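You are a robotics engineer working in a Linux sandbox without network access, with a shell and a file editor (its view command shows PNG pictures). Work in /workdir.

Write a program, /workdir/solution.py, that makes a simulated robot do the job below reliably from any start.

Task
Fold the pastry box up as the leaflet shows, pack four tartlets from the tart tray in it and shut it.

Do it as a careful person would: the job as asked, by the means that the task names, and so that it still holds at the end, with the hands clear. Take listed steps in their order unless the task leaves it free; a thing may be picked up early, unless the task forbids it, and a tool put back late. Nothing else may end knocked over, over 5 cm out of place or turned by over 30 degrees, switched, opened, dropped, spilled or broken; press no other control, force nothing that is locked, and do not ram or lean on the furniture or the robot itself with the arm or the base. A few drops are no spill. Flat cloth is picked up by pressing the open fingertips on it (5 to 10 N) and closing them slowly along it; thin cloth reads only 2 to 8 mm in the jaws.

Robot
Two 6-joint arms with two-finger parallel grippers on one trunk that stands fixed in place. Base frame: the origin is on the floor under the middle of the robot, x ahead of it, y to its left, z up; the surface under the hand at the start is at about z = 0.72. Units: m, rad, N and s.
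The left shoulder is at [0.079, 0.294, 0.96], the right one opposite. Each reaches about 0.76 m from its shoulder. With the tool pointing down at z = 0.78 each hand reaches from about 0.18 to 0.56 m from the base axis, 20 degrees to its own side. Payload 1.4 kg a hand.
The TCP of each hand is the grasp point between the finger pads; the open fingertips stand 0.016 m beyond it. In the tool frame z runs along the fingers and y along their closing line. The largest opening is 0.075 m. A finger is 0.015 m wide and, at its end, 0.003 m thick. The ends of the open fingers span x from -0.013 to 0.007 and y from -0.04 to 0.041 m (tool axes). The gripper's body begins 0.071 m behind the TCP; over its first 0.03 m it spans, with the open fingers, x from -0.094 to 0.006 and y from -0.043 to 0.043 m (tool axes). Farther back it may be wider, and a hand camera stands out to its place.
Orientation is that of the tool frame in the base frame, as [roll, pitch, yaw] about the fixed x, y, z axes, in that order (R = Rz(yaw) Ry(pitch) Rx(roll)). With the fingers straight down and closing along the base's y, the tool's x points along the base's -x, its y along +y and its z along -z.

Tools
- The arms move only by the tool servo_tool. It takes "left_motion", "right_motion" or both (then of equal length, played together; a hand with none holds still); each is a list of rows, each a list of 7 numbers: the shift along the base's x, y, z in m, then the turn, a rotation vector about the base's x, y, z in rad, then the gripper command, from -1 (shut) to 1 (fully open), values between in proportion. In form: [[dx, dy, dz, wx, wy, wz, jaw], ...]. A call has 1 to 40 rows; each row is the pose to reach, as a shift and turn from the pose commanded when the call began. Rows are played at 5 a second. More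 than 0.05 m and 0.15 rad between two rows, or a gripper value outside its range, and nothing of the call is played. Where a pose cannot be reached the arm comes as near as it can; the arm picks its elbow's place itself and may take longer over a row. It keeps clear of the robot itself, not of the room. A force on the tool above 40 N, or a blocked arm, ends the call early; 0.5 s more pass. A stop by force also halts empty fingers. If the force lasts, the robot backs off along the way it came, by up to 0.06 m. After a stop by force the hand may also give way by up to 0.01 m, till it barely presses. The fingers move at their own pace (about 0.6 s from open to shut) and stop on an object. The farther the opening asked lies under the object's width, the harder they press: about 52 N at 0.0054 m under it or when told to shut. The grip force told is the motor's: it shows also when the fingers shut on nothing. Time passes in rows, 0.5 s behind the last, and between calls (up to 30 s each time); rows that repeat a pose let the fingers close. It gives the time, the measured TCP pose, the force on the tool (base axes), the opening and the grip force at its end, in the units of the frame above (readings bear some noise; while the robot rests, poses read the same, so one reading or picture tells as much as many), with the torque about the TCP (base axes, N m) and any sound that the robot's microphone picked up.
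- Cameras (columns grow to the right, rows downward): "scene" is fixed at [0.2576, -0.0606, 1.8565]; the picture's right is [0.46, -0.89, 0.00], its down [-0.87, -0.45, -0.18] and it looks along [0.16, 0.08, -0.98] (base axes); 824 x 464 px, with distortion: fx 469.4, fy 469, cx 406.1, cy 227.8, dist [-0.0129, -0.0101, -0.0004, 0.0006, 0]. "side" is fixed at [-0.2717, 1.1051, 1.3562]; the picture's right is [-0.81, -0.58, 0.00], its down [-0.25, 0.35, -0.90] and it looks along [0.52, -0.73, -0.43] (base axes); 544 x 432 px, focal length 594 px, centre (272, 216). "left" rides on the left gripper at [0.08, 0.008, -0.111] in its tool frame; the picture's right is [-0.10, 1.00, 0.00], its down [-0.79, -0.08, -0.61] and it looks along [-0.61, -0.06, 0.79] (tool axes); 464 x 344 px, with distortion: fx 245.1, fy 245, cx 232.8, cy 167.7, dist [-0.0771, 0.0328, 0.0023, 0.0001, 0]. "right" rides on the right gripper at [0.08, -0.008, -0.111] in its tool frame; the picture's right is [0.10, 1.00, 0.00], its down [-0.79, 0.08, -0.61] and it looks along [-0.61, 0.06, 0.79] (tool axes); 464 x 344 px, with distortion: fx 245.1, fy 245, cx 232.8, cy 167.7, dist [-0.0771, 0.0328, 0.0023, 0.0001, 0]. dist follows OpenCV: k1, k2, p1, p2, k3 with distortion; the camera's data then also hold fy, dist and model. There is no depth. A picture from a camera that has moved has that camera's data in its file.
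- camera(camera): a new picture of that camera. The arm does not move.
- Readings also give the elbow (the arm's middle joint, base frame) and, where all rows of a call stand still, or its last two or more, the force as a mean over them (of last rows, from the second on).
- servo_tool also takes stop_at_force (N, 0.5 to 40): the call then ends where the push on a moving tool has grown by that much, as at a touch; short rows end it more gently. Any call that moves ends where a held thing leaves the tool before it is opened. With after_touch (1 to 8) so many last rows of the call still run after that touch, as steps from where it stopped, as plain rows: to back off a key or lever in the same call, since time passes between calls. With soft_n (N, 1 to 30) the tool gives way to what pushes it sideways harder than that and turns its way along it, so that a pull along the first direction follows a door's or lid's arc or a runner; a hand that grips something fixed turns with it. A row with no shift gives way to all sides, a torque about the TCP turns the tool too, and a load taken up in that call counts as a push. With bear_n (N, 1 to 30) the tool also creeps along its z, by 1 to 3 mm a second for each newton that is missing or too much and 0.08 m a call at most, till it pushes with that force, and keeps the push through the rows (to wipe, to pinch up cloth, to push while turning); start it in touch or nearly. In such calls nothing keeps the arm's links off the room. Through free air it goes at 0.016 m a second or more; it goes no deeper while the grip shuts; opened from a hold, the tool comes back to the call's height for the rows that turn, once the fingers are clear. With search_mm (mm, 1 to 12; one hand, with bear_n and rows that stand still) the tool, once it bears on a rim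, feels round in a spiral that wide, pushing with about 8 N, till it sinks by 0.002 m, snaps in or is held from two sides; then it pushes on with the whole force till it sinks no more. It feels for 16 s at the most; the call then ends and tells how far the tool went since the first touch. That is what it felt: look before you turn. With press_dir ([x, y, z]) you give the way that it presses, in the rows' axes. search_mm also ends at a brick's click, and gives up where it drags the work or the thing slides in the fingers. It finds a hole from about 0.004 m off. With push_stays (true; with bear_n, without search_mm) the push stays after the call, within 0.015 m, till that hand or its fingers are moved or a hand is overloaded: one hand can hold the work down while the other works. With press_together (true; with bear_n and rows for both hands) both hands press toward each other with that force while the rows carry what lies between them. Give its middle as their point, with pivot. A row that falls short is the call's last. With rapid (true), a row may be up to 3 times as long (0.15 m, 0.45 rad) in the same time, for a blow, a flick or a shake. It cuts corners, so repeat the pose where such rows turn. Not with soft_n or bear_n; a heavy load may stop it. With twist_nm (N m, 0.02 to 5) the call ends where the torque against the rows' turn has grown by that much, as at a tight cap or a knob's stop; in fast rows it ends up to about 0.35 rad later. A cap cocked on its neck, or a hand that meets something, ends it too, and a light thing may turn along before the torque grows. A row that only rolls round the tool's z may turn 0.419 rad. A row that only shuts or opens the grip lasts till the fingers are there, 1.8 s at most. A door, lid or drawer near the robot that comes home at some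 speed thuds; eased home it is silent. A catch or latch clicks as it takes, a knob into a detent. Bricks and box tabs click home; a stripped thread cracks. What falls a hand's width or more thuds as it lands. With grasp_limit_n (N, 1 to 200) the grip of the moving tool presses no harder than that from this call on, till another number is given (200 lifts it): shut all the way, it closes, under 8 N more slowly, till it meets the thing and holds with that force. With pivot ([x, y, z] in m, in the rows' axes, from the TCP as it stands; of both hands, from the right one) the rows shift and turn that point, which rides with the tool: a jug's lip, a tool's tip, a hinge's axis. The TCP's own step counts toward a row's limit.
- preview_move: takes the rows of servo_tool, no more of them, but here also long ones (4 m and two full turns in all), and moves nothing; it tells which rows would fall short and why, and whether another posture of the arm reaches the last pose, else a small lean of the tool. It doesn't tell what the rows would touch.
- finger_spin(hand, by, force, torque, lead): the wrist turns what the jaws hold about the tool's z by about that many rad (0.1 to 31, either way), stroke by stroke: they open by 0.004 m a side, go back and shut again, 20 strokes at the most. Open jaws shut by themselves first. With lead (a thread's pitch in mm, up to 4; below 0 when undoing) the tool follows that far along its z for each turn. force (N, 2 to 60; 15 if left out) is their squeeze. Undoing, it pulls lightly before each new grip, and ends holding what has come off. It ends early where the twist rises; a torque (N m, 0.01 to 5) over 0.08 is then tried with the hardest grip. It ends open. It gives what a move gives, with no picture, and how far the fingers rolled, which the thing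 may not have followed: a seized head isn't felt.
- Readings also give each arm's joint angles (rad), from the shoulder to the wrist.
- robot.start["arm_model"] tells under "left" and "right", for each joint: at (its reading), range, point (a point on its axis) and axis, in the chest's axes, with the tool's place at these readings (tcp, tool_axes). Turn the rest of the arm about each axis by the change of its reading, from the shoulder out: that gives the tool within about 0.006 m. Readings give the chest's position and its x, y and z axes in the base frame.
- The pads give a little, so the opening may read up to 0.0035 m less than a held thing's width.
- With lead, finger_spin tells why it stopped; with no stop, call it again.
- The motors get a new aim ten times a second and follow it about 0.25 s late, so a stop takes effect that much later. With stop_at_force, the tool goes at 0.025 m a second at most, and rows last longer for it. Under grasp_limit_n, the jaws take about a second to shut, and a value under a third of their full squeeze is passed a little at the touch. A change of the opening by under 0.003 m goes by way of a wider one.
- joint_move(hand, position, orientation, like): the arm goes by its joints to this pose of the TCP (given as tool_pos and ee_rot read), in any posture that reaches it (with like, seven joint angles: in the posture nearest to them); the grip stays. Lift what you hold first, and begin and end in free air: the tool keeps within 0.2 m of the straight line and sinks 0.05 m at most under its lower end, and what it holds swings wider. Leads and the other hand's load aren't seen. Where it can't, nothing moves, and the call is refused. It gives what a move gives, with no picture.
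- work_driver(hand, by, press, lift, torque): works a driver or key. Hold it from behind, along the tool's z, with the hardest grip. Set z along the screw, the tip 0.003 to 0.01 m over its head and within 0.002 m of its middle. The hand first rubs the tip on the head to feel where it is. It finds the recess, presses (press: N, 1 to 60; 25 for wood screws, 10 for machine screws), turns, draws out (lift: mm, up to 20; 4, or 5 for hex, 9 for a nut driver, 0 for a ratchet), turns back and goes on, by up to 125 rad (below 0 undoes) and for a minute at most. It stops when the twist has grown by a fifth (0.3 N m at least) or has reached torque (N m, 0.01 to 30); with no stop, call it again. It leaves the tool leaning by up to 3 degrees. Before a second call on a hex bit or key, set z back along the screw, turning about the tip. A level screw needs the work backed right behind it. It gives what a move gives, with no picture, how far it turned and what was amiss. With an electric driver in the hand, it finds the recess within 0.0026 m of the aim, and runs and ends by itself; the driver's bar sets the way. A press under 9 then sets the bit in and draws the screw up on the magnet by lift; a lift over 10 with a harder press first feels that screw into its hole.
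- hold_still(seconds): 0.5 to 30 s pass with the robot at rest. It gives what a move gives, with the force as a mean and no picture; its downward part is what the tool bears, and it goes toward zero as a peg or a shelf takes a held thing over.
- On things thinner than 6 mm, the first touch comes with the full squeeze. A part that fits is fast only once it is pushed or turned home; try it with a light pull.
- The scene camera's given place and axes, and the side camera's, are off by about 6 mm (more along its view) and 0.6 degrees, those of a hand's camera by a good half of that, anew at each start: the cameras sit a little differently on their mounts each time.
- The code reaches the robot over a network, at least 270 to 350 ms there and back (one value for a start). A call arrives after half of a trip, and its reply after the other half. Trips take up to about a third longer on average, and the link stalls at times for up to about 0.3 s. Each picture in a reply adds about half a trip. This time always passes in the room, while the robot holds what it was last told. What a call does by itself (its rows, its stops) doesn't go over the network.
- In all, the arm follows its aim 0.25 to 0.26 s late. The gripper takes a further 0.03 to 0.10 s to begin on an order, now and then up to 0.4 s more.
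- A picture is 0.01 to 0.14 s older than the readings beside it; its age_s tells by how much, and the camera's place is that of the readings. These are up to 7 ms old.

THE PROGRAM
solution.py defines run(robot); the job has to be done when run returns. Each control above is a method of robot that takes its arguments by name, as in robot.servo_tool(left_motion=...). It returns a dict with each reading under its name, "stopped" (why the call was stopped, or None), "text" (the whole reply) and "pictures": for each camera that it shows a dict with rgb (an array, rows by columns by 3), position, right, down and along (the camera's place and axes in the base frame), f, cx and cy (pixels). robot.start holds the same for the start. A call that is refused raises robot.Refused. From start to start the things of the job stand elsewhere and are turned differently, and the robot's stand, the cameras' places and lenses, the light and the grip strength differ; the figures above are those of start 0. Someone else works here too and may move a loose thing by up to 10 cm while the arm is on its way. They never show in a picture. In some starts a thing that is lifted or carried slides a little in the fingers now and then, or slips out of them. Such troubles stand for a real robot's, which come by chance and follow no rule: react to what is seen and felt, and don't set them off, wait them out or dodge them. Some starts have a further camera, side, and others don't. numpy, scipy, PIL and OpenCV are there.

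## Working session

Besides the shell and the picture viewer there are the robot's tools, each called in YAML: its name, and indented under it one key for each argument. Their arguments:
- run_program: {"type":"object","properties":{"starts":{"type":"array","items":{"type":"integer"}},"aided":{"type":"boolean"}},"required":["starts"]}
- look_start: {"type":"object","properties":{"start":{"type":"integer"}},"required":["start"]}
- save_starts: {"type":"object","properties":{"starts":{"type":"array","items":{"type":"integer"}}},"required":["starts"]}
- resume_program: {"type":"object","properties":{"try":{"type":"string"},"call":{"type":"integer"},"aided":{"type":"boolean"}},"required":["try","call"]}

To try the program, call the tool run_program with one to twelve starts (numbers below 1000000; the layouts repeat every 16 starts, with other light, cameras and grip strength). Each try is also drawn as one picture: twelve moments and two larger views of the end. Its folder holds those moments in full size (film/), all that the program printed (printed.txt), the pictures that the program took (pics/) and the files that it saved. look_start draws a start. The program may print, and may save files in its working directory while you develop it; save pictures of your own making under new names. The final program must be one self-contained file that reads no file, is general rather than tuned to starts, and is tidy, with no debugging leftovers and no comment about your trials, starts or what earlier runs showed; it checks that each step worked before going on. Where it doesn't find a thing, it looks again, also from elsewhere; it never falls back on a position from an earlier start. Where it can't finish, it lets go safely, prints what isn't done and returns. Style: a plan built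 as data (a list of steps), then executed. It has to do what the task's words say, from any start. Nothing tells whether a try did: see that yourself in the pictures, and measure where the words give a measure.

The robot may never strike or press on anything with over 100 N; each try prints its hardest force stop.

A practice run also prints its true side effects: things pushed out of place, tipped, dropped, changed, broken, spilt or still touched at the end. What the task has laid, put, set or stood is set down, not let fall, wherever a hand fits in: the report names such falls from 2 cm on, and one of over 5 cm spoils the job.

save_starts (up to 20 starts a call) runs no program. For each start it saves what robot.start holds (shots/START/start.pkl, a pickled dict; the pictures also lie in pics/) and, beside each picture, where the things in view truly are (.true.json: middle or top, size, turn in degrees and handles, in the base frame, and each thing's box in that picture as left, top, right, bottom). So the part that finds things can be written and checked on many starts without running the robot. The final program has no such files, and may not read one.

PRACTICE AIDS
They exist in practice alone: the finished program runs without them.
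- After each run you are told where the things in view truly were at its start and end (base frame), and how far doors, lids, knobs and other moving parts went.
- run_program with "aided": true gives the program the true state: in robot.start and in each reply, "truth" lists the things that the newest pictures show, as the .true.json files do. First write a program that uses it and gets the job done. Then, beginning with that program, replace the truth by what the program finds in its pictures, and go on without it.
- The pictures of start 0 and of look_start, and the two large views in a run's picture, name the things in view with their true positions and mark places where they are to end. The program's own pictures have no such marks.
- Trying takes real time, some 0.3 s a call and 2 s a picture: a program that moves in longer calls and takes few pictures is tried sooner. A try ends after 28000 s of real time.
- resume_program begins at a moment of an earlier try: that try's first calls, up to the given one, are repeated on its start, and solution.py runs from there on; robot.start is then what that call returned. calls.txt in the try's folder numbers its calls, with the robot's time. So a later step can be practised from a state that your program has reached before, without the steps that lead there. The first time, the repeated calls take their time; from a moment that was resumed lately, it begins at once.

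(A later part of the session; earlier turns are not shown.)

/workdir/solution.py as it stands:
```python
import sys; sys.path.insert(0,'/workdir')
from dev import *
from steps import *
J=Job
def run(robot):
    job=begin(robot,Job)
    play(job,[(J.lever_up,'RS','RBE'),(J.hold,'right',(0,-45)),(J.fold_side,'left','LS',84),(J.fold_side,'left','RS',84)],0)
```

```bash
cd /workdir; ls; wc -l core.py steps.py dev.py solution.py mock.py old/*; cat core.py
```

```text
__pycache__
col.npy
core.py
dev.py
dv.py
fits.py
lib.py
mock.py
mont.py
old
pics
runs
shots
show.py
sol_keep.py
solution.py
start0
steps.py
t2.py
t3.py
t4.py
t5.py
t_cal.py
t_col.py
t_ekf.py
t_stiff.py
t_tip.py
v
vis.py
  612 core.py
  310 steps.py
  142 dev.py
    7 solution.py
   49 mock.py
  261 old/steps_v1.py
 1381 total
import copy
import itertools
from collections import namedtuple

import cv2
import numpy as np
from scipy.spatial.transform import Rotation

# Lengths are in mm and angles in degrees, except in the joint model and in the robot's calls.
TABLE = 720.0
CARD = 3.0
HANDS = ("left", "right")


class Failed(Exception):
    """A step could not be done."""


# ------------------------------------------------------------------ poses (4 x 4 matrices)

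def shift(x=0.0, y=0.0, z=0.0):
    T = np.eye(4)
    T[:3, 3] = x, y, z
    return T


def turn(x=0.0, y=0.0, z=0.0):
    """The turn by a rotation vector."""
    T = np.eye(4)
    T[:3, :3] = cv2.Rodrigues(np.radians([x, y, z]).astype(float))[0]
    return T


def inverse(T):
    return np.linalg.inv(T)


def apply(T, points):
    return np.asarray(points, float) @ T[:3, :3].T + T[:3, 3]


def turn_between(A, B):
    """The rotation vector that takes A's axes to B's."""
    return np.degrees(Rotation.from_matrix(B[:3, :3] @ A[:3, :3].T).as_rotvec())


def between(A, B, part):
    T = turn(*part * turn_between(A, B)) @ A
    T[:3, 3] = A[:3, 3] + part * (B[:3, 3] - A[:3, 3])
    return T


def unit(v):
    return v / (np.linalg.norm(v, axis=-1, keepdims=True) + 1e-12)


def sin(a):
    return np.sin(np.radians(a))


def cos(a):
    return np.cos(np.radians(a))


# ------------------------------------------------------------------ the arms

JOINT_LOW = np.degrees([-2.583, -1.536, 0.035, -1.536, 0.035, -2.059])
JOINT_HIGH = np.degrees([3.019, 2.059, 3.054, 1.536, 3.107, 2.059])
STIFFNESS = np.array([80, 80, 80, 10, 10, 10.0])  # N m / rad
FLANGE = np.array([44.0, 0.0, 166.3])
UPPER_ARM, FOREARM, WRIST = 264.0, 252.2, 74.0


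def shoulder(hand):
    return np.array([60.0, 300.0 if hand == "left" else -300.0, 960.0])


def joints(hand, T):
    """The joint angles for a tool pose, and how far the arm is stretched."""
    w = apply(T, -FLANGE) - shoulder(hand)
    azimuth = np.degrees(np.arctan2(w[1], w[0]))
    Q = turn(z=-azimuth) @ T
    out = np.degrees(np.arctan2(Q[0, 2], -Q[2, 2]))
    side = np.degrees(np.arcsin(np.clip(Q[1, 2], -1, 1)))
    r, v = np.hypot(w[0], w[1]) - 20 - WRIST * sin(out), w[2] + WRIST * cos(out)
    stretch = np.hypot(r, v)
    bend = np.degrees(np.arccos(np.clip(
        (stretch ** 2 - UPPER_ARM ** 2 - FOREARM ** 2) / (2 * UPPER_ARM * FOREARM), -1, 1)))
    lift = np.degrees(np.arctan2(r, v) - np.arctan2(FOREARM * sin(bend), UPPER_ARM + FOREARM * cos(bend)))
    elbow = bend + 13.76
    M = (turn(y=-out) @ turn(x=side) @ turn(y=180)).T[:3, :3] @ Q[:3, :3]
    roll = np.degrees(np.arctan2(M[1, 0], M[0, 0]))
    return np.array([azimuth, lift, elbow, 180 - lift - elbow - out, 90 + side, roll]), stretch


def links(hand, q):
    """The frames of the upper arm, forearm, wrist, hand and tool."""
    upper = shift(*shoulder(hand)) @ turn(z=q[0]) @ shift(20) @ turn(y=q[1])
    fore = upper @ shift(z=UPPER_ARM) @ turn(y=q[2] - 90)
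    wrist = fore @ shift(245, 0, 60) @ turn(y=q[3] - 90)
    palm = wrist @ shift(z=-WRIST) @ turn(x=q[4] - 90)
    return upper, fore, wrist, palm, palm @ turn(y=180) @ turn(z=q[5]) @ shift(*FLANGE)


def margin(hand, T):
    """How far a pose lies within the arm's range: below 0 it is out of reach."""
    q, stretch = joints(hand, T)
    return min((q - JOINT_LOW).min() - 2, (JOINT_HIGH - q).min() - 2, (508 - stretch) / 2)


LIMBS = [  # link, two points on it, the radius at each
    (1, (30, 0, 50), (225, 0, 62), 45, 30),
    (2, (-7, 0, 4), (69, 0, -72), 48, 35),
    (4, (-44, 0, -130), (-44, 0, -175), 32, 32),
    (4, (-15, 0, -101), (90, 0, -126), 8, 14),
    (4, (-86, -52, -76), (-86, 52, -76), 10, 10),
    (4, (-5, -50, -85), (-5, 50, -85), 8, 8),
    (4, (-5, -22, -10), (-40, -42, -55), 8, 8),
    (4, (-5, 22, -10), (-40, 42, -55), 8, 8),
]
RADII = np.concatenate([np.linspace(*limb[3:], 5) for limb in LIMBS])


def hull(hand, T):
    """The middles of balls that fill the forearm and the hand."""
    frames = [*links(hand, joints(hand, T)[0])[:4], T]
    return np.concatenate([apply(frames[link], np.linspace(a, b, 5)) for link, a, b, _, _ in LIMBS])


def trunk_gap(balls):
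    return (np.linalg.norm(np.maximum(balls[:, ::2] - [164, 876], 0), axis=1) - RADII).min()


def arm_gap(balls, others):
    return (np.linalg.norm(balls[:, None] - others, axis=2) - RADII[:, None] - RADII).min()


def pushing(hand, T, force, point):
    """The pose to command so that the soft arm, standing at T, exerts a force at a point of the tool."""
    q = joints(hand, T)[0]
    tips = [apply(links(hand, q + dq)[-1], point) for dq in np.r_[[np.zeros(6)], 0.01 * np.eye(6)]]
    torque = (tips[1:] - tips[0]) / np.radians(0.01) / 1000 @ force
    return links(hand, q + np.degrees(torque / STIFFNESS))[-1] @ inverse(links(hand, q)[-1]) @ T


def loads(hand, q):
    """The weight's torque on the shoulder, elbow and two wrist joints, each near 1 at its largest."""
    upper, fore, wrist, palm, tool = links(hand, q)
    mass = apply(tool, [-40, 0, -110])

    def lever(frame, axis, point):
        return np.cross(point - frame[:3, 3], [0, 0, -1]) @ frame[:3, axis]
    return np.array([(0.5 * lever(upper, 1, fore[:3, 3]) + 0.5 * lever(upper, 1, mass)) / 300,
                     (0.5 * lever(fore, 1, wrist[:3, 3]) + 0.5 * lever(fore, 1, mass)) / 250,
                     lever(wrist, 1, mass) / 100, lever(palm, 0, mass) / 50])


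# ------------------------------------------------------------------ the blank
# Box frame: the origin is under the middle of the bottom, y points to the lid and z up.

def mirrored(outline):
    return [(-x, y) for x, y in outline][::-1]


def symmetric(half):
    return half + mirrored(half)


SIDE = [(81.5, -83), (118.5, -83), (118.5, 83), (81.5, 83)]
FRONT_EAR = [(84.5, -83), (84.5, -130), (106, -130), (117.5, -110), (117.5, -83)]
BACK_EAR = [(84.5, 83), (117.5, 83), (117.5, 107), (106, 127), (84.5, 127)]
WING = [(76.5, 128), (88, 135), (105, 160), (105, 268), (76.5, 279)]
PANELS = {  # name: parent, a point of the crease, its axis, outline
    "base": (None, None, None, symmetric([(81.5, -86.5), (81.5, 86.5)])),
    "RS": ("base", (81.5, 0), (0, -1), SIDE),
    "LS": ("base", (-81.5, 0), (0, 1), mirrored(SIDE)),
    "RFE": ("RS", (0, -83), (-1, 0), FRONT_EAR),
    "LFE": ("LS", (0, -83), (-1, 0), mirrored(FRONT_EAR)),
    "RBE": ("RS", (0, 83), (1, 0), BACK_EAR),
    "LBE": ("LS", (0, 83), (1, 0), mirrored(BACK_EAR)),
    "FW": ("base", (0, -86.5), (-1, 0), symmetric([(82, -123.5), (82, -86.5)])),
    "WT": ("FW", (0, -123.5), (-1, 0), symmetric([(78, -130.5), (78, -123.5)])),
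    "IW": ("WT", (0, -130.5), (-1, 0), symmetric([(77, -166), (78, -130.5)])),
    "BW": ("base", (0, 86.5), (1, 0), symmetric([(81, 86.5), (81, 123.5)])),
    "LID": ("BW", (0, 123.5), (1, 0), symmetric([(76.5, 123.5), (76.5, 286)])),
    "RW": ("LID", (76.5, 0), (0, -1), WING),
    "LW": ("LID", (-76.5, 0), (0, 1), mirrored(WING)),
    "TUCK": ("LID", (0, 286), (1, 0), symmetric([(72, 286), (60, 315)])),
}
NAMES = list(PANELS)
CREASES = NAMES[1:]
OUTLINES = [np.array(PANELS[name][3], float) for name in NAMES]


def panel_frames(angles):
    """For each panel, the pose that takes its points from the flat blank to the folded one."""
    frames = [np.eye(4)]
    for name, angle in zip(CREASES, angles):
        parent, point, axis, _ = PANELS[name]
        frames.append(frames[NAMES.index(parent)] @ shift(*point, CARD / 2) @ turn(*angle * np.array(axis))
                      @ shift(-point[0], -point[1], -CARD / 2))
    return np.array(frames)


def on_panels(frames, panel, points):
    return np.einsum("nij,nj->ni", frames[panel, :3, :3], points) + frames[panel, :3, 3]


def rim_samples():
    rows = []
    for k, outline in enumerate(OUTLINES):
        for a, b in zip(outline, np.roll(outline, -1, 0)):
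            count = max(1, int(np.linalg.norm(b - a) / 4))
            rows += [[k, *(a + (b - a) * (i + 0.5) / count), 0, *unit(b - a), 0] for i in range(count)]
    rows = np.array(rows)
    return rows[:, 0].astype(int), rows[:, 1:4], rows[:, 4:7]


RIM_PANEL, RIM_POINT, RIM_ALONG = rim_samples()
RIM_OUT = np.cross(RIM_ALONG, [0, 0, 1])
FACE_POINT = 0.7 * RIM_POINT + 0.3 * np.array([[*o.mean(0), 0] for o in OUTLINES])[RIM_PANEL]


def beyond(outline, points):
    """How far points lie outside a convex outline: below 0 they are within it."""
    out = unit(np.roll(outline, -1, 0) - outline)[:, ::-1] * [1, -1]
    return (points[..., :2] @ out.T - (outline * out).sum(1)).max(-1)


def card_gap(frames, points, names=NAMES):
    """About how far each point is from the nearest of some panels."""
    gaps = []
    for k in map(NAMES.index, names):
        local = apply(inverse(frames[k]), points)
        gaps.append(np.maximum(beyond(OUTLINES[k], local), abs(local[:, 2] - CARD / 2) - CARD / 2))
    return np.min(gaps, 0)


def first_hit(frames, eye, rays):
    """The distance at which each ray meets the card, and the panel that it meets (-1: none)."""
    nearest, which = np.full(len(rays), np.inf), np.full(len(rays), -1)
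    for k, outline in enumerate(OUTLINES):
        e, v = apply(inverse(frames[k]), eye), rays @ frames[k, :3, :3]
        sides = np.roll(outline, -1, 0) - outline
        for z in (0, CARD):
            s = (z - e[2]) / np.where(abs(v[:, 2]) < 1e-9, 1e-9, v[:, 2])
            q = (e[:2] + s[:, None] * v[:, :2])[:, None] - outline
            hit = (q[..., 1] * sides[:, 0] >= q[..., 0] * sides[:, 1]).all(1) & (s > 0) & (s < nearest)
            nearest[hit], which[hit] = s[hit], k
    return nearest, which


# ------------------------------------------------------------------ pictures

class View:
    """A picture with its camera's data, and the tool's read pose if a hand carries the camera."""

    def __init__(self, camera, picture, tool=None):
        self.camera, self.tool, self.rgb = camera, tool, picture["rgb"]
        self.size = np.array(self.rgb.shape[1::-1])
        self.focal = np.array([picture["f"], picture.get("fy", picture["f"])])
        self.centre = np.array([picture["cx"], picture["cy"]])
        self.dist = np.array(picture.get("dist", np.zeros(5)), float)
        self.pose = shift(*1000 * np.array(picture["position"]))
        u, _, vt = np.linalg.svd(np.array([picture["right"], picture["down"], picture["along"]]).T)
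        self.pose[:3, :3] = u @ vt
        self.smooth = cv2.GaussianBlur(self.rgb.astype(np.float32), (0, 0), 0.7)
        log = np.log(self.smooth + 4)
        self.red, self.yellow = log[..., 0] - log[..., 1], log[..., 1] - log[..., 2]

    def pixels(self, points):
        """Where points, given in the camera's axes, show in the picture."""
        x, y = np.moveaxis(points[..., :2] / np.maximum(points[..., 2:], 1), -1, 0)
        k1, k2, p1, p2, k3 = self.dist
        r = np.minimum(x * x + y * y, 2.0)
        g = 1 + k1 * r + k2 * r ** 2 + k3 * r ** 3
        return np.stack([x * g + 2 * p1 * x * y + p2 * (r + 2 * x * x),
                         y * g + 2 * p2 * x * y + p1 * (r + 2 * y * y)], -1) * self.focal + self.centre

    def shows(self, points, border=4):
        uv = self.pixels(points)
        return (uv > border).all(-1) & (uv < self.size - 1 - border).all(-1) & (points[..., 2] > 20)


def sample(image, uv):
    uv = uv.astype(np.float32)
    return cv2.remap(image, uv[..., 0], uv[..., 1], cv2.INTER_LINEAR, borderValue=0)


def card_map(view, frames):
    """+1 on card, -1 on the background, 0 where a dark hand hides it; frames are in the camera's axes."""
    points = on_panels(frames, RIM_PANEL, FACE_POINT)
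    u, v = view.pixels(points[view.shows(points)]).round().astype(int).T
    red, warm, green = view.red, view.red + view.yellow, view.smooth[..., 1]
    seed = (warm[v, u] > 0.25) & (red[v, u] > 0.04) & (green[v, u] > 20)
    if seed.sum() < 10:
        return np.zeros_like(red)
    red0, warm0, green0 = (np.median(m[v[seed], u[seed]]) for m in (red, warm, green))
    card = np.clip(np.minimum.reduce([(red - red0 + 0.09) / 0.05, (warm - warm0 + 0.24) / 0.12,
                                      (red0 + 0.25 - red) / 0.07]), -1, 1)
    dark = np.clip((0.72 * green0 - green) / (0.12 * green0), 0, 1)
    return np.where(card < 0, card * (1 - dark), card).astype(np.float32)


def silhouette(view, frames):
    """The card's outline against the background: panels, points on them, pixels and outward normals."""
    eye = np.array([inverse(F)[:3, 3] for F in frames])[RIM_PANEL]
    points = RIM_POINT.copy()
    points[:, 2] = np.where((((eye - points) * RIM_OUT).sum(1) > 0) == (eye[:, 2] > CARD / 2), 0, CARD)
    X = on_panels(frames, RIM_PANEL, points)
    along, out = (on_panels(frames, RIM_PANEL, points + d) - X for d in (RIM_ALONG, RIM_OUT))
    side = unit(np.cross(X, along))
    side *= np.sign((side * out).sum(1))[:, None]
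    uv = view.pixels(X)
    normal = unit(view.pixels(X + 0.1 * along) - uv)[:, ::-1] * [1, -1]
    normal *= np.sign(((view.pixels(X + 0.1 * side) - uv) * normal).sum(1))[:, None]
    keep = np.flatnonzero(view.shows(X))
    for gap in (1.5, 4):
        keep = keep[first_hit(frames, np.zeros(3), unit(X[keep]) + side[keep] * gap / view.focal[0])[1] < 0]
    return RIM_PANEL[keep], points[keep], uv[keep], normal[keep]


def find_edges(card, uv, normal, reach):
    """The step from card to background along each normal: its pixel, whether found, whether in view."""
    steps = np.arange(-reach - 4, reach + 4.1, 0.5)
    profile = sample(card, uv[:, None] + steps[:, None] * normal[:, None])
    total = np.c_[np.zeros(len(uv)), np.cumsum(profile, 1)]
    j = np.arange(8, len(steps) - 8)
    inner, outer = (total[:, j] - total[:, j - 8]) / 8, (total[:, j + 9] - total[:, j + 1]) / 8
    best = np.arange(len(uv)), (inner - outer - 0.3 * (steps[j] / reach) ** 2).argmax(1)
    return (uv + steps[j][best[1]][:, None] * normal, (inner[best] > 0.3) & (outer[best] < -0.3),
            abs(profile).mean(1) > 0.6)


def coarse_shift(view, card, frames, reach=80):
    """The shift in the picture that best lays the model over the card map."""
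    step = 4
    u, v = np.meshgrid(*(np.arange(-reach, n + reach, step) for n in view.size))
    rays = np.c_[(np.c_[u.ravel(), v.ravel()] - view.centre) / view.focal, np.ones(u.size)]
    inside = (first_hit(frames, np.zeros(3), rays)[1] >= 0).reshape(u.shape).astype(np.float32)
    model = 2 * inside - cv2.dilate(inside, np.ones((15, 15)))
    score = cv2.matchTemplate(model, np.ascontiguousarray(card[::step, ::step]), cv2.TM_CCORR)
    return reach - step * np.array(cv2.minMaxLoc(score)[3])


def find_fingertip(view, uv, half=16, zoom=4):
    """The pixel of a dark fingertip near uv, or None if it doesn't stand out."""
    u, v = np.round(uv).astype(int)
    grey = cv2.GaussianBlur(view.rgb[v - half:v + half, u - half:u + half].astype(np.float32).mean(2), (0, 0), 0.5)
    grey = cv2.resize(grey, None, fx=zoom, fy=zoom, interpolation=cv2.INTER_CUBIC)
    dark, light = np.percentile(grey[-6 * zoom:], 10), np.percentile(grey[:half * zoom], 40)
    if light < 1.6 * dark or np.percentile(grey[:4 * zoom], 3) < (dark + light) / 2:
        return None
    labels = cv2.connectedComponents((grey < (dark + light) / 2).astype(np.uint8))[1]
    y, x = np.nonzero(labels == np.bincount(labels[-1], minlength=2)[1:].argmax() + 1)
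    top = y < y.min() + 2.5 * zoom
    return (np.array([x[top].mean(), y[top].mean()]) + 0.5) / zoom - 0.5 + [u - half, v - half]


# ------------------------------------------------------------------ what is known

class Belief:
    """A Kalman filter over the errors of arms and cameras, the box's pose and its creases' angles."""

    PARTS = {  # name: mean, standard deviation
        **{hand + " joints": ([0] * 6, [2, 1.5, 2, 2.5, 2, 2.5]) for hand in HANDS},
        **{hand + " sag": ([0.9, 1.5, 0.5, 0.3], [0.8, 0.8, 0.6, 0.5]) for hand in HANDS},
        **{hand: ([0] * 6, [2.5] * 3 + [0.35] * 3) for hand in HANDS},
        "scene": ([0] * 6, [6, 6, 9] + [0.6] * 3),
        "play": ([0] * 6, [0.15, 0.1, 0.1, 0.2, 0.3, 0.3]),
        "box": ([0] * 3, [8, 8, 3]),
        **{name: ([0], [0.2]) for name in CREASES},
    }

    def __init__(self):
        ends = np.cumsum([len(mean) for mean, _ in self.PARTS.values()])
        self.at = {name: np.arange(end - len(part[0]), end) for (name, part), end in zip(self.PARTS.items(), ends)}
        self.x = np.concatenate([mean for mean, _ in self.PARTS.values()]).astype(float)
        self.cov = np.diag(np.concatenate([spread for _, spread in self.PARTS.values()]) ** 2)

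    def __getitem__(self, name):
        return self.x[self.at[name]].squeeze()[()]

    def spread(self, name):
        return np.sqrt(np.diag(self.cov)[self.at[name]]).squeeze()[()]

    def expect(self, name, value, spread):
        """Replace what is known of a part."""
        i = self.at[name]
        self.x[i], self.cov[i], self.cov[:, i] = value, 0, 0
        self.cov[i, i] = np.square(spread)

    def loosen(self, name, spread):
        self.cov[self.at[name], self.at[name]] += np.square(spread)

    def box(self):
        x, y, yaw = self["box"]
        return shift(x, y, TABLE) @ turn(z=yaw)

    def panels(self):
        return self.box() @ panel_frames(self.x[-len(CREASES):])

    def true(self, hand, read):
        """Where a tool truly is that reads this pose."""
        q = joints(hand, read)[0]
        error = self[hand + " joints"] + self["play"] + np.r_[0, self[hand + " sag"] * loads(hand, q), 0]
        return links(hand, q + error)[-1] @ inverse(links(hand, q)[-1]) @ read

    def read(self, hand, true):
        """What a tool reads that truly is at this pose."""
        read = true
        for _ in range(4):
            read = read @ inverse(self.true(hand, read)) @ true
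        return read

    def mount(self, view):
        """The camera's pose on its tool or, for a fixed one, in the room."""
        error = self[view.camera]
        pose = view.pose if view.tool is None else inverse(view.tool) @ view.pose
        return pose @ shift(*error[:3]) @ turn(*error[3:])

    def eye(self, view):
        return self.mount(view) if view.tool is None else self.true(view.camera, view.tool) @ self.mount(view)

    def correct(self, prior, names, residuals, noise, scale):
        """One step of an iterated, robust update from the prior state; returns the covariance after it."""
        index = np.concatenate([self.at[name] for name in names])
        e, slopes = residuals(), []
        for i in index:
            self.x[i] += 0.01
            slopes.append((residuals() - e) / 0.01)
            self.x[i] -= 0.01
        J = np.array(slopes).T
        weighted = J.T / (1 + (e / scale) ** 2) ** 2 / noise ** 2
        gain = self.cov[:, index] @ np.linalg.inv(np.eye(len(index)) + weighted @ J @ self.cov[np.ix_(index, index)])
        self.x = prior - gain @ weighted @ (e - J @ (self.x - prior)[index])
        return self.cov - gain @ weighted @ J @ self.cov[index]

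    def see_fingers(self, view, opening):
        """Learn from the fingertips in a hand's picture how its camera sits."""
        tips = np.array([[5, side * (opening / 2 + 2.4), 16] for side in (-1, 1)])

        def pixels():
            return view.pixels(apply(inverse(self.mount(view)), tips))
        found = [find_fingertip(view, uv) for uv in pixels()]
        if any(uv is None for uv in found):
            return False
        prior = self.x.copy()
        for _ in range(2):
            cov = self.correct(prior, [view.camera], lambda: (pixels() - found).ravel(), 1.2, 15)
        self.cov = cov
        return True

    def see_box(self, view, wide=False):
        """Fit the card's outline to a picture. Returns the share of it that fits; a poor fit is dropped."""
        prior, names = self.x.copy(), [view.camera, "box"] + CREASES
        if view.tool is not None:
            names += [view.camera + " joints", view.camera + " sag", "play"]

        def frames():
            return inverse(self.eye(view)) @ self.panels()
        card, share = card_map(view, frames()), 0.0
        if wide:
            panel, points, uv, _ = silhouette(view, frames())
            aim = uv + coarse_shift(view, card, frames())
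            for _ in range(2 if len(uv) else 0):
                self.correct(prior, names, lambda: (view.pixels(on_panels(frames(), panel, points)) - aim).ravel(), 30, 99)
        for reach in (30, 20, 20, 12, 8, 5, 3) if wide else (20, 12, 8, 5, 3):
            panel, points, uv, normal = silhouette(view, frames())
            if len(uv) < 15:
                break
            edge, found, in_view = find_edges(card, uv, normal, reach)
            if found.sum() < 15:
                break

            def residuals():
                return ((view.pixels(on_panels(frames(), panel, points)) - edge) * normal).sum(1)[found]
            for _ in range(2):
                cov = self.correct(prior, names, residuals, max(2.0, 0.4 * reach), max(1.2, 0.3 * reach))
        else:
            share = (abs(residuals()) < 1.5).sum() / max((in_view | found).sum(), 25)
        self.debug = dict(play=self["play"].copy(), n=len(uv), found=int(found.sum()) if len(uv) >= 15 else 0, eye=self.eye(view))
        if share < 0.5:
            self.x = prior
        else:
            self.cov = cov
            self.expect("play", *self.PARTS["play"])
            if view.tool is not None:
                self.loosen(view.camera + " joints", 0.06)
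        return share


# ------------------------------------------------------------------ driving the robot

def finger(side, opening, x=0.0):
    """The end of a finger's inner face in the tool frame; side is the sign of its y."""
    return np.array([x, side * opening / 2, 16.0])


def finger_points(side, opening):
    """Points on a finger's faces in the tool frame, from its end up."""
    return np.array([(x, side * (opening / 2 + y), 16 - h) for h in np.arange(0, 70, 2.0)
                     for y in (0, 3 + 0.36 * h) for x in np.linspace(6, -9 - 0.75 * h, 4)])


def tool(at, heading, roll=0.0, pitch=0.0, point=finger(0, 0)):
    """The tool pose that puts one of its points at a place.

    The camera's side faces the heading; the top leans by roll to the tool's +y and by pitch to the camera's side.
    """
    return shift(*at) @ turn(z=heading) @ turn(x=roll) @ turn(y=pitch) @ turn(x=180) @ shift(*-point)


# A leg of a path ends at a pose, with an opening (None: as before) and a force exerted at a tool point.
Leg = namedtuple("Leg", "pose jaw push point", defaults=(None, (0, 0, 0), (0, 0, 16)))


class Cell:
    """The robot and what is known of the room. Poses are true ones, in the box frame."""

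    def __init__(self, robot):
        self.robot, self.reply, self.belief = robot, robot.start, Belief()
        self.aim = {hand: self.reading(hand) for hand in HANDS}
        self.mounts = {hand: inverse(self.aim[hand]) @ View(hand, robot.start["pictures"][hand]).pose
                       for hand in HANDS if hand in robot.start["pictures"]}
        self.trim = {hand: np.zeros(6) for hand in HANDS}
        self.goal = {hand: None for hand in HANDS}
        self.jaw = {hand: min(75.0, self.opening(hand)) for hand in HANDS}

    def reading(self, hand):
        T = shift(*1000 * np.array(self.reply[hand + "_tool_pos"]))
        T[:3, :3] = Rotation.from_euler("xyz", self.reply[hand + "_ee_rot"]).as_matrix()
        return T

    def opening(self, hand):
        return 1000 * self.reply[hand + "_gripper_width"]

    def force(self, hand):
        return np.array(self.reply[hand + "_contact_force"]) @ self.belief.box()[:3, :3]

    def pose(self, hand):
        return inverse(self.belief.box()) @ self.belief.true(hand, self.reading(hand))

    def command(self, hand, leg):
        box = self.belief.box()
        read = pushing(hand, self.belief.read(hand, box @ leg.pose), box[:3, :3] @ leg.push, leg.point)
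        T = turn(*self.trim[hand][3:]) @ read
        T[:3, 3] = read[:3, 3] + self.trim[hand][:3]
        return T

    def move(self, speed=150, **paths):
        """Play the hands' paths together, leg by leg. Returns whether they ran to their ends."""
        options = {key: paths.pop(key) for key in list(paths) if key not in HANDS}
        rows = {hand: [] for hand in paths}
        last = {hand: (self.aim[hand], self.jaw[hand]) for hand in paths}
        for i in range(max(map(len, paths.values()))):
            ends = {}
            for hand, path in paths.items():
                leg = path[min(i, len(path) - 1)]
                leg = self.goal[hand] = Leg(*leg) if isinstance(leg, tuple) else Leg(leg)
                ends[hand] = self.command(hand, leg), last[hand][1] if leg.jaw is None else leg.jaw
            count = 1 + int(max(max(np.linalg.norm((ends[h][0] - last[h][0])[:3, 3]) * 5 / speed,
                                    np.linalg.norm(turn_between(last[h][0], ends[h][0])) / min(8, 2 + speed / 12))
                                for h in paths))
            for hand in paths:
                (A, a), (B, b) = last[hand], ends[hand]
                rows[hand] += [(between(A, B, k / count), a + (b - a) * k / count) for k in range(1, count + 1)]
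            last = ends
        for first in range(0, len(rows[hand]), 40):
            if not self.play({hand: rows[hand][first:first + 40] for hand in rows}, options):
                return False
        return True

    def play(self, rows, options):
        motions = {hand + "_motion": [[*map(float, (T - self.aim[hand])[:3, 3] / 1000),
                                       *map(float, np.radians(turn_between(self.aim[hand], T))),
                                       float(np.clip(jaw / 37.5 - 1, -1, 1))] for T, jaw in rows[hand]]
                   for hand in rows}
        self.reply = self.robot.servo_tool(**motions, **options)
        done = not self.reply["stopped"] and "out of reach" not in self.reply["text"]
        for hand in rows:
            self.aim[hand], self.jaw[hand] = rows[hand][-1]
            if not done:
                self.aim[hand], self.trim[hand] = self.reading(hand), np.zeros(6)
        return done

    def lag(self, hand):
        """How far the tool falls short of its goal: shift and turn in the room's axes."""
        want, has = self.belief.read(hand, self.belief.box() @ self.goal[hand].pose), self.reading(hand)
        return np.r_[(want - has)[:3, 3], turn_between(has, want)]

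    def settle(self, *hands, within=1.2):
        """Trim the commands of hands in free air till they are at their goals."""
        for _ in range(3):
            off = [h for h in hands if np.linalg.norm(self.lag(h)[:3]) > within or np.linalg.norm(self.lag(h)[3:]) > 1.5]
            if not off:
                return
            for hand in off:
                self.trim[hand] = np.clip(self.trim[hand] + self.lag(hand), -12, 12)
            self.move(**{hand: [self.goal[hand]] for hand in off})

    def view(self, camera):
        """A new picture; it is taken again if the hand was still on its way."""
        for again in (True, False):
            self.reply = {**self.reply, **self.robot.camera(camera=camera)}
            view = View(camera, self.reply["pictures"][camera])
            if camera in HANDS:
                view.tool = view.pose @ inverse(self.mounts[camera])
                self.drift = np.linalg.norm((view.tool - self.reading(camera))[:3, 3])  # DEV
            if view.tool is None or not again or np.linalg.norm((view.tool - self.reading(camera))[:3, 3]) < 4:
                return view
            self.reply = self.robot.hold_still(seconds=0.5)
```

```bash
cd /workdir; cat steps.py
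```

```text
from core import *
from dev import dbg, aid  # DEV


# ------------------------------------------------------------------ the job

KEPT, KEPT_HELD = 0.5, 0.57  # the share of a bend that a crease keeps: at once, and after some seconds
PARKS = {"left": tool([250, 520, 940], 205), "right": tool([280, -330, 930], 180)}
SHUT_FINGERS = np.r_[finger_points(1, 0), finger_points(-1, 0)]


def other(hand):
    return HANDS[hand == "left"]


def about(point, x=0.0, y=0.0, z=0.0):
    return shift(*point) @ turn(x, y, z) @ shift(*-np.array(point))


def as_leg(leg):
    return Leg(*leg) if isinstance(leg, tuple) else Leg(leg)


def grip(frames, panel, point, back, flip):
    """The tool pose that holds a panel with its fingertips at a point; back is the way from there to the wrist."""
    T = shift(*point, CARD / 2)
    T[:3, 1], T[:3, 2] = (0, 0, flip), (-cos(back), -sin(back), 0)
    T[:3, 0] = np.cross(T[:3, 1], T[:3, 2])
    return frames[NAMES.index(panel)] @ T @ shift(*-finger(0, 0))


def touch(frames, panel, pose, points, gap=0.0):
    """A tool pose, moved out till some of its points just touch a panel's outer face, and then by a gap."""
    k = NAMES.index(panel)
    out, up = -frames[k, :3, 2], -pose[:3, 2]
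    out = unit(out - min(0, out @ up) * up)
    steps = np.arange(-15, 60, 0.5)
    local = apply(inverse(frames[k]), apply(pose, points) + steps[:, None, None] * out)
    within = ((beyond(OUTLINES[k], local) < 0) & (local[..., 2] > 0)).any(1)
    return shift(*(steps[within].max(initial=-15) + gap) * out) @ pose


class Job(Cell):
    """The steps of the job."""

    holder = None

    def frames(self, **angles):
        return panel_frames([angles.get(name, self.belief[name]) for name in CREASES])

    def holder_gap(self, hand, pose):
        """How far a hand at a pose in the room is from the other one, if that is holding the box."""
        if self.holder != other(hand):
            return np.inf
        return arm_gap(hull(hand, pose), hull(self.holder, self.belief.true(self.holder, self.reading(self.holder))))

    def slack(self, hand, path, least=-np.inf):
        """The least margin along a path: to the ends of the arm's range, the trunk, the table and the other hand."""
        margins = []
        for leg in map(as_leg, path):
            pose, aim = self.belief.box() @ leg.pose, self.command(hand, leg)
            margins += [margin(hand, self.belief.read(hand, pose)), margin(hand, aim), trunk_gap(hull(hand, aim)) / 2,
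                        ((hull(hand, pose)[:, 2] - RADII)[:-10].min() - TABLE - 6) / 2, self.holder_gap(hand, pose) / 2 - 5]
            if min(margins) < least:
                break
        return min(margins)

    def choose(self, path, options, enough=6):
        """The first option (a hand and more arguments of path) that is well in reach, else the best one."""
        most, best = -np.inf, None
        for option in options:
            slack = self.slack(option[0], path(*option[1:]), most)
            if slack > most:
                most, best = slack, option
            if most >= enough:
                break
        print("choose", *(x if isinstance(x, str) else round(float(x)) for x in best), f"slack {most:.0f}")  # DEV
        return best

    def travel(self, hand, pose, jaw=None, over=80.0, alone=True):
        """Go to a pose through the air, by the joints, with the fingertips above a height on the way."""
        box = self.belief.box()
        if alone and not self.holder and abs(self.reading(other(hand))[1, 3] - PARKS[other(hand)][1, 3]) > 30:
            self.park(other(hand))

        def raised(T):
            return shift(z=max(0, over - apply(T, [finger(side, self.jaw[hand]) for side in (1, -1)])[:, 2].min())) @ T

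        def in_range(T):
            return np.clip(joints(hand, self.belief.read(hand, box @ T))[0], JOINT_LOW + [4, 4, 25, 4, 4, 4], JOINT_HIGH - 4)

        def posed(q):
            return inverse(box) @ self.belief.true(hand, links(hand, q)[-1])

        def clear(q):
            q = in_range(raised(posed(q)))
            for _ in range(20):
                if self.holder_gap(hand, box @ posed(q)) < 20:
                    q[0] += 2 if hand == "left" else -2
            return posed(q)
        for _ in range(3):
            q0, q1 = (in_range(raised(T)) for T in (self.pose(hand), pose))
            way = [clear(q0 + part * (q1 - q0)) for part in np.linspace(0, 1, 2 + int(abs(q1 - q0).max() / 20))]
            self.trim[hand] *= 0
            self.move(220, **{hand: [*way[:-1], (way[-1], jaw), pose]}, grasp_limit_n=200)
            if np.linalg.norm(self.lag(hand)[:3]) < 20 and np.linalg.norm(self.lag(hand)[3:]) < 8:
                return
        raise Failed(f"the {hand} hand did not get to its place")

    def park(self, hand):
        self.travel(hand, inverse(self.belief.box()) @ PARKS[hand], 75, alone=False)

    def inspect(self, hand, **guesses):
        """Look at the box from where a hand is. Creases that may have moved come with guesses of their angles."""
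        self.belief.loosen("box", [2, 2, 1] if self.holder else [10, 10, 3])
        view, fits = self.view(hand), []
        guesses = aid(self, view, guesses)  # DEV
        for wide in (False, True):
            for angles in itertools.product(*guesses.values()):
                belief = copy.deepcopy(self.belief)
                for name, angle in zip(guesses, angles):
                    belief.expect(name, angle, 15)
                fits.append((belief.see_box(view, wide), belief))
            share, belief = max(fits, key=lambda fit: fit[0])
            if share > 0.7:
                break
        if share >= 0.5:
            self.belief = belief
        dbg(self, f"see {share:.2f} d{self.drift:.1f} " + " ".join(f"{n} {self.belief[n]:.0f}~{self.belief.spread(n):.0f}" for n in guesses), view=view)  # DEV
        return share >= 0.5

    def drag(self, goal):
        """Slide the flat blank to a place with two fingertips pressed on its bottom."""
        def path(lean):
            start = self.leaning(hand, [0, 0, 2], 180, lean)
            end = inverse(self.belief.box()) @ goal
            along = unit(end[:3, 3])
            return [shift(z=12) @ start, start, (start, None, (0, 0, -7))] + [
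                (between(np.eye(4), end, part) @ start, None, (0, 0, -7) + 3 * along) for part in (0.1, 0.5, 1)]
        hand = "left"
        _, lean = self.choose(path, [(hand, lean) for lean in (0, 10, 20, 30)])
        self.travel(hand, shift(z=50) @ path(lean)[0], 70)
        self.inspect(hand)
        self.move(60, **{hand: path(lean)})
        dbg(self, "dragged", hand)  # DEV
        moved = self.pose(hand) @ inverse(path(lean)[1])
        self.move(100, **{hand: [self.pose(hand), shift(z=70) @ self.pose(hand)]})
        self.carried(moved)
        self.inspect(hand)

    def carried(self, moved):
        """The box has been moved by this much."""
        box = self.belief.box() @ moved
        yaw = self.belief["box"][2] + np.degrees(np.arctan2(moved[1, 0], moved[0, 0]))
        self.belief.expect("box", [*box[:2, 3], yaw], [15, 15, 8])

    def bearing(self, hand, at):
        """The direction from a point of the box to a hand's shoulder."""
        way = apply(inverse(self.belief.box()), shoulder(hand))[:2] - at[:2]
        return np.degrees(np.arctan2(way[1], way[0]))

    def leaning(self, hand, at, heading, lean, aside=0.0):
        """A tool pose whose top leans toward its own shoulder, or by an angle aside of it."""
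        way = self.bearing(hand, at) + aside
        return shift(*at) @ turn(-lean * sin(way), lean * cos(way)) @ tool([0, 0, 0], heading)

    def hinge(self, name, along=0.0):
        """A frame under a crease, on its parent: x points out over the flat flap, and y along the crease."""
        parent, point, axis, _ = PANELS[name]
        at = np.array(point) + along * np.abs(axis)
        return self.frames()[NAMES.index(parent)] @ shift(*at) @ turn(z=np.degrees(np.arctan2(axis[0], -axis[1])))

    def survey(self, hand, at, **guesses):
        """Look at the box from above a point of it."""
        def path(lean, height):
            return [self.leaning(hand, [*at, height], self.bearing(hand, at), lean)]
        _, *how = self.choose(path, [(hand, lean, 85) for lean in (0, 10, 20, 30, 40, -10)])
        self.travel(hand, path(*how)[0], 75, over=55)
        return self.inspect(hand, **guesses)

    def pinch_up(self, ear):
        """Raise a flat ear a little: one finger pins its crease, the other takes its end, and the hand rolls in."""
        length = np.ptp(np.array(PANELS[ear][3])[:, 1])

        def leg(x, z, lean, jaw, press, heading, pitch):
            inner = finger(-1 if heading == 90 else 1, jaw, 3)
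            pose = shift(x, 0, z) @ turn(y=-lean) @ tool([0, 0, 0], heading, 0, pitch, inner)
            return Leg(self.hinge(ear, 99 * np.sign(PANELS[ear][3][0][0])) @ pose, jaw, (0, 0, -press), inner)
        hand, *how = self.choose(
            lambda *how: [leg(0, 55, -3, 62, 0, *how), leg(0, 0, -3, 62, 20, *how), leg(2, 0, 48, 44, 12, *how)],
            [(hand, heading, pitch) for pitch in (0, 10, -10, 20, -20) for hand in HANDS for heading in (90, 270)])
        jaw = length + 10
        self.travel(hand, leg(-2, 55, -3, jaw, 0, *how).pose, jaw, over=50)
        self.inspect(hand)
        self.move(**{hand: [leg(-2, 12, -3, jaw, 0, *how)]})
        self.settle(hand)
        self.move(70, **{hand: [leg(-2, 3, -3, jaw, 0, *how), leg(-2, -1, -3, jaw, 20, *how)]})
        self.move(40, **{hand: [leg(0, -1, -3, length, 20, *how)._replace(jaw=0)] * 5}, grasp_limit_n=9)
        dbg(self, "closed", hand)  # DEV
        for leans in ((4, 11), (18, 25), (32, 40), (44, 48)):
            jaw = np.clip(self.opening(hand), length - 4, length + 8)
            self.move(60, **{hand: [leg(min(-2, length - jaw - 1), -1, lean, jaw, np.interp(lean, [25, 45], [20, 12]), *how)._replace(jaw=0) for lean in leans]})
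            dbg(self, "rolled", hand)  # DEV
        self.move(200, **{hand: [leg(-3, 3, 48, self.opening(hand) + 6, 0, *how), leg(-8, 8, 48, 70, 0, *how)]}, grasp_limit_n=200)
        self.move(120, **{hand: [leg(-30, 35, 38, 75, 0, *how), leg(-30, 60, 0, 75, 0, *how)]})
        self.inspect(hand, **{ear: (0, 25)})

    def lever_up(self, side, ear):
        """Hold a side by its half-raised ear and turn it up against the table."""
        s, e = np.sign(PANELS[ear][3][1])

        def held(angle, flip, skew):
            frames = self.frames(**{ear: 58, side: angle})
            return grip(frames, ear, (s * 100, e * 106), e * (90 - s * skew), flip) @ shift(-3, 0, 4)

        def stroke(sweep, *how):
            return [held(angle, *how) for angle in np.linspace(0, sweep, 6)]
        hand, sweep, *how = self.choose(stroke, [(hand, sweep, flip, skew) for sweep in (66, 58, 50, 42)
                                                 for skew in (15, 5, 25, 10, 20, 0, -10) for hand in HANDS for flip in (1, -1)], 2)
        self.travel(hand, shift(0, e * 20, 45) @ held(0, *how), 40, over=45)
        self.inspect(hand)
        near = held(0, *how)
        self.move(**{hand: [shift(0, e * 20, 10) @ near]})
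        self.settle(hand)
        self.move(50, **{hand: [shift(0, e * 20, -5) @ near, (shift(0, e * 6, -4) @ near, 14), (near, 0), near]})
        dbg(self, "clamped", hand)  # DEV
        self.move(90, **{hand: stroke(sweep, *how)[1:]})
        self.wait(4)
        dbg(self, "turned", hand)  # DEV
        back = held(KEPT_HELD * sweep, *how)
        self.move(100, **{hand: [back, (back, 20), back, back @ shift(z=-45)]})
        self.survey(hand, (s * 70, e * 50), **{side: (KEPT_HELD * sweep,), ear: (30,)})

    def wait(self, seconds):
        self.reply = self.robot.hold_still(seconds=seconds)

    def hold(self, hand, at):
        """Pin the bottom of the box with shut fingers."""
        def path(heading, lean, aside):
            pose = self.leaning(hand, [*at, CARD], heading, lean, aside)
            return [Leg(shift(z=60) @ pose, 0), shift(z=3) @ pose, Leg(pose, 0, (0, 0, -14))]
        own = (90 if hand == "left" else 270) - self.belief["box"][2]
        aside = (own - self.bearing(hand, at) + 180) % 360 - 180
        _, *how = self.choose(path, [(hand, own + (90 if hand == "left" else -90), lean, part * aside)
                                     for lean in (30, 38, 45) for part in (1, 0.5, 0)])
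        self.travel(hand, path(*how)[0].pose, 0)
        self.inspect(hand)
        self.move(80, **{hand: path(*how)[1:]})
        self.holder = hand
        dbg(self, "pinned", hand)  # DEV

    def let_go(self):
        hand, self.holder = self.holder, None
        pose = self.goal[hand].pose
        self.move(80, **{hand: [pose, shift(z=70) @ pose]})

    def sweep(self, hand, name, place, options, peak, force, seconds):
        """Push a flap round its crease with a finger, and hold it there so that it takes a set.

        place(angle, gap, *option) is the leg that brings the finger to the flap, or near it, at that angle.
        """
        def path(*how):
            def pressing(angle):
                push = force * max(angle - start + 20, KEPT * angle) / 70
                return place(angle, 0, *how)._replace(push=push * self.frames(**{name: angle})[NAMES.index(name)][:3, 2])

            def above(leg):
                return leg._replace(pose=shift(z=55 - apply(leg.pose, leg.point)[2]) @ leg.pose)
            start = self.belief[name]
            first, last = place(start, 11, *how), place(KEPT_HELD * peak, 10, *how)
            back = [place(angle, 0, *how) for angle in np.linspace(peak, KEPT_HELD * peak, 4)[1:]]
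            return [above(first), first, *map(pressing, np.linspace(start, peak, 2 + int((peak - start) / 15)))], [
                *back, last, above(last)]
        _, *how = self.choose(lambda *how: path(*how)[0], [(hand, *option) for option in options])
        self.travel(hand, *path(*how)[0][0][:2], over=55)
        self.inspect(hand)
        there, back = path(*how)
        self.move(90, **{hand: there[:2]})
        dbg(self, "down", hand, pt=there[0].point)  # DEV
        for leg in there[2:]:
            self.move(40, **{hand: [leg]})
            dbg(self, "leg " + " ".join(f"{x:.0f}" for x in apply(leg.pose, leg.point)), hand, pt=leg.point)  # DEV
        self.wait(seconds)
        dbg(self, "held", hand, pt=leg.point)  # DEV
        self.move(120, **{hand: back})
        self.inspect(hand, **{name: (KEPT_HELD * peak,)})

    def fold_side(self, hand, side, goal):
        s, y = np.sign(PANELS[side][1][0]), 35 * np.sign(cos(self.belief["box"][2])) * (1 if hand == "left" else -1)

        def place(angle, gap, heading, out, aside):
            frames, outer = self.frames(**{side: angle}), s * (1 if heading == 90 else -1)
            overlap = np.interp(angle, [60, 120], [17, 10])
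            near, edge = apply(frames[NAMES.index(side)], [(s * (118.5 - overlap), y, 0), (s * 118.5, y, 0)])
            near[2] = max(0, min(near[2], edge[2] - overlap * sin(max(angle, 90))))
            pose = shift(*near) @ turn(y=s * out) @ turn(x=-aside * np.sign(y)) @ tool([0, 0, 0], heading, point=finger(outer, 60))
            return Leg(touch(frames, side, pose, finger_points(outer, 60), gap), 60, point=finger(outer, 60))
        options = [(heading, out, aside) for out in (25, 18, 10, 3, -5) for aside in (0, 15, 30) for heading in (90, 270)]
        self.sweep(hand, side, place, options, goal / KEPT_HELD, 1.6, 8)

    def fold_ear(self, hand, ear, goal):
        s, e = np.sign(PANELS[ear][3][1])

        def place(angle, gap, heading, lean):
            frames = self.frames(**{ear: angle})
            at = apply(frames[NAMES.index(ear)], (s * 98, e * 113, 0))
            return Leg(touch(frames, ear, self.leaning(hand, [*at[:2], 13], heading, lean), SHUT_FINGERS, gap), 0)
        natural = self.bearing(hand, (s * 80, e * 80))
        options = [(natural + turned, lean) for lean in (0, 10, 20, 30) for turned in (0, 30, -30, 60, -60)]
        self.sweep(hand, ear, place, options, goal / KEPT_HELD, 0.5, 4)
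```

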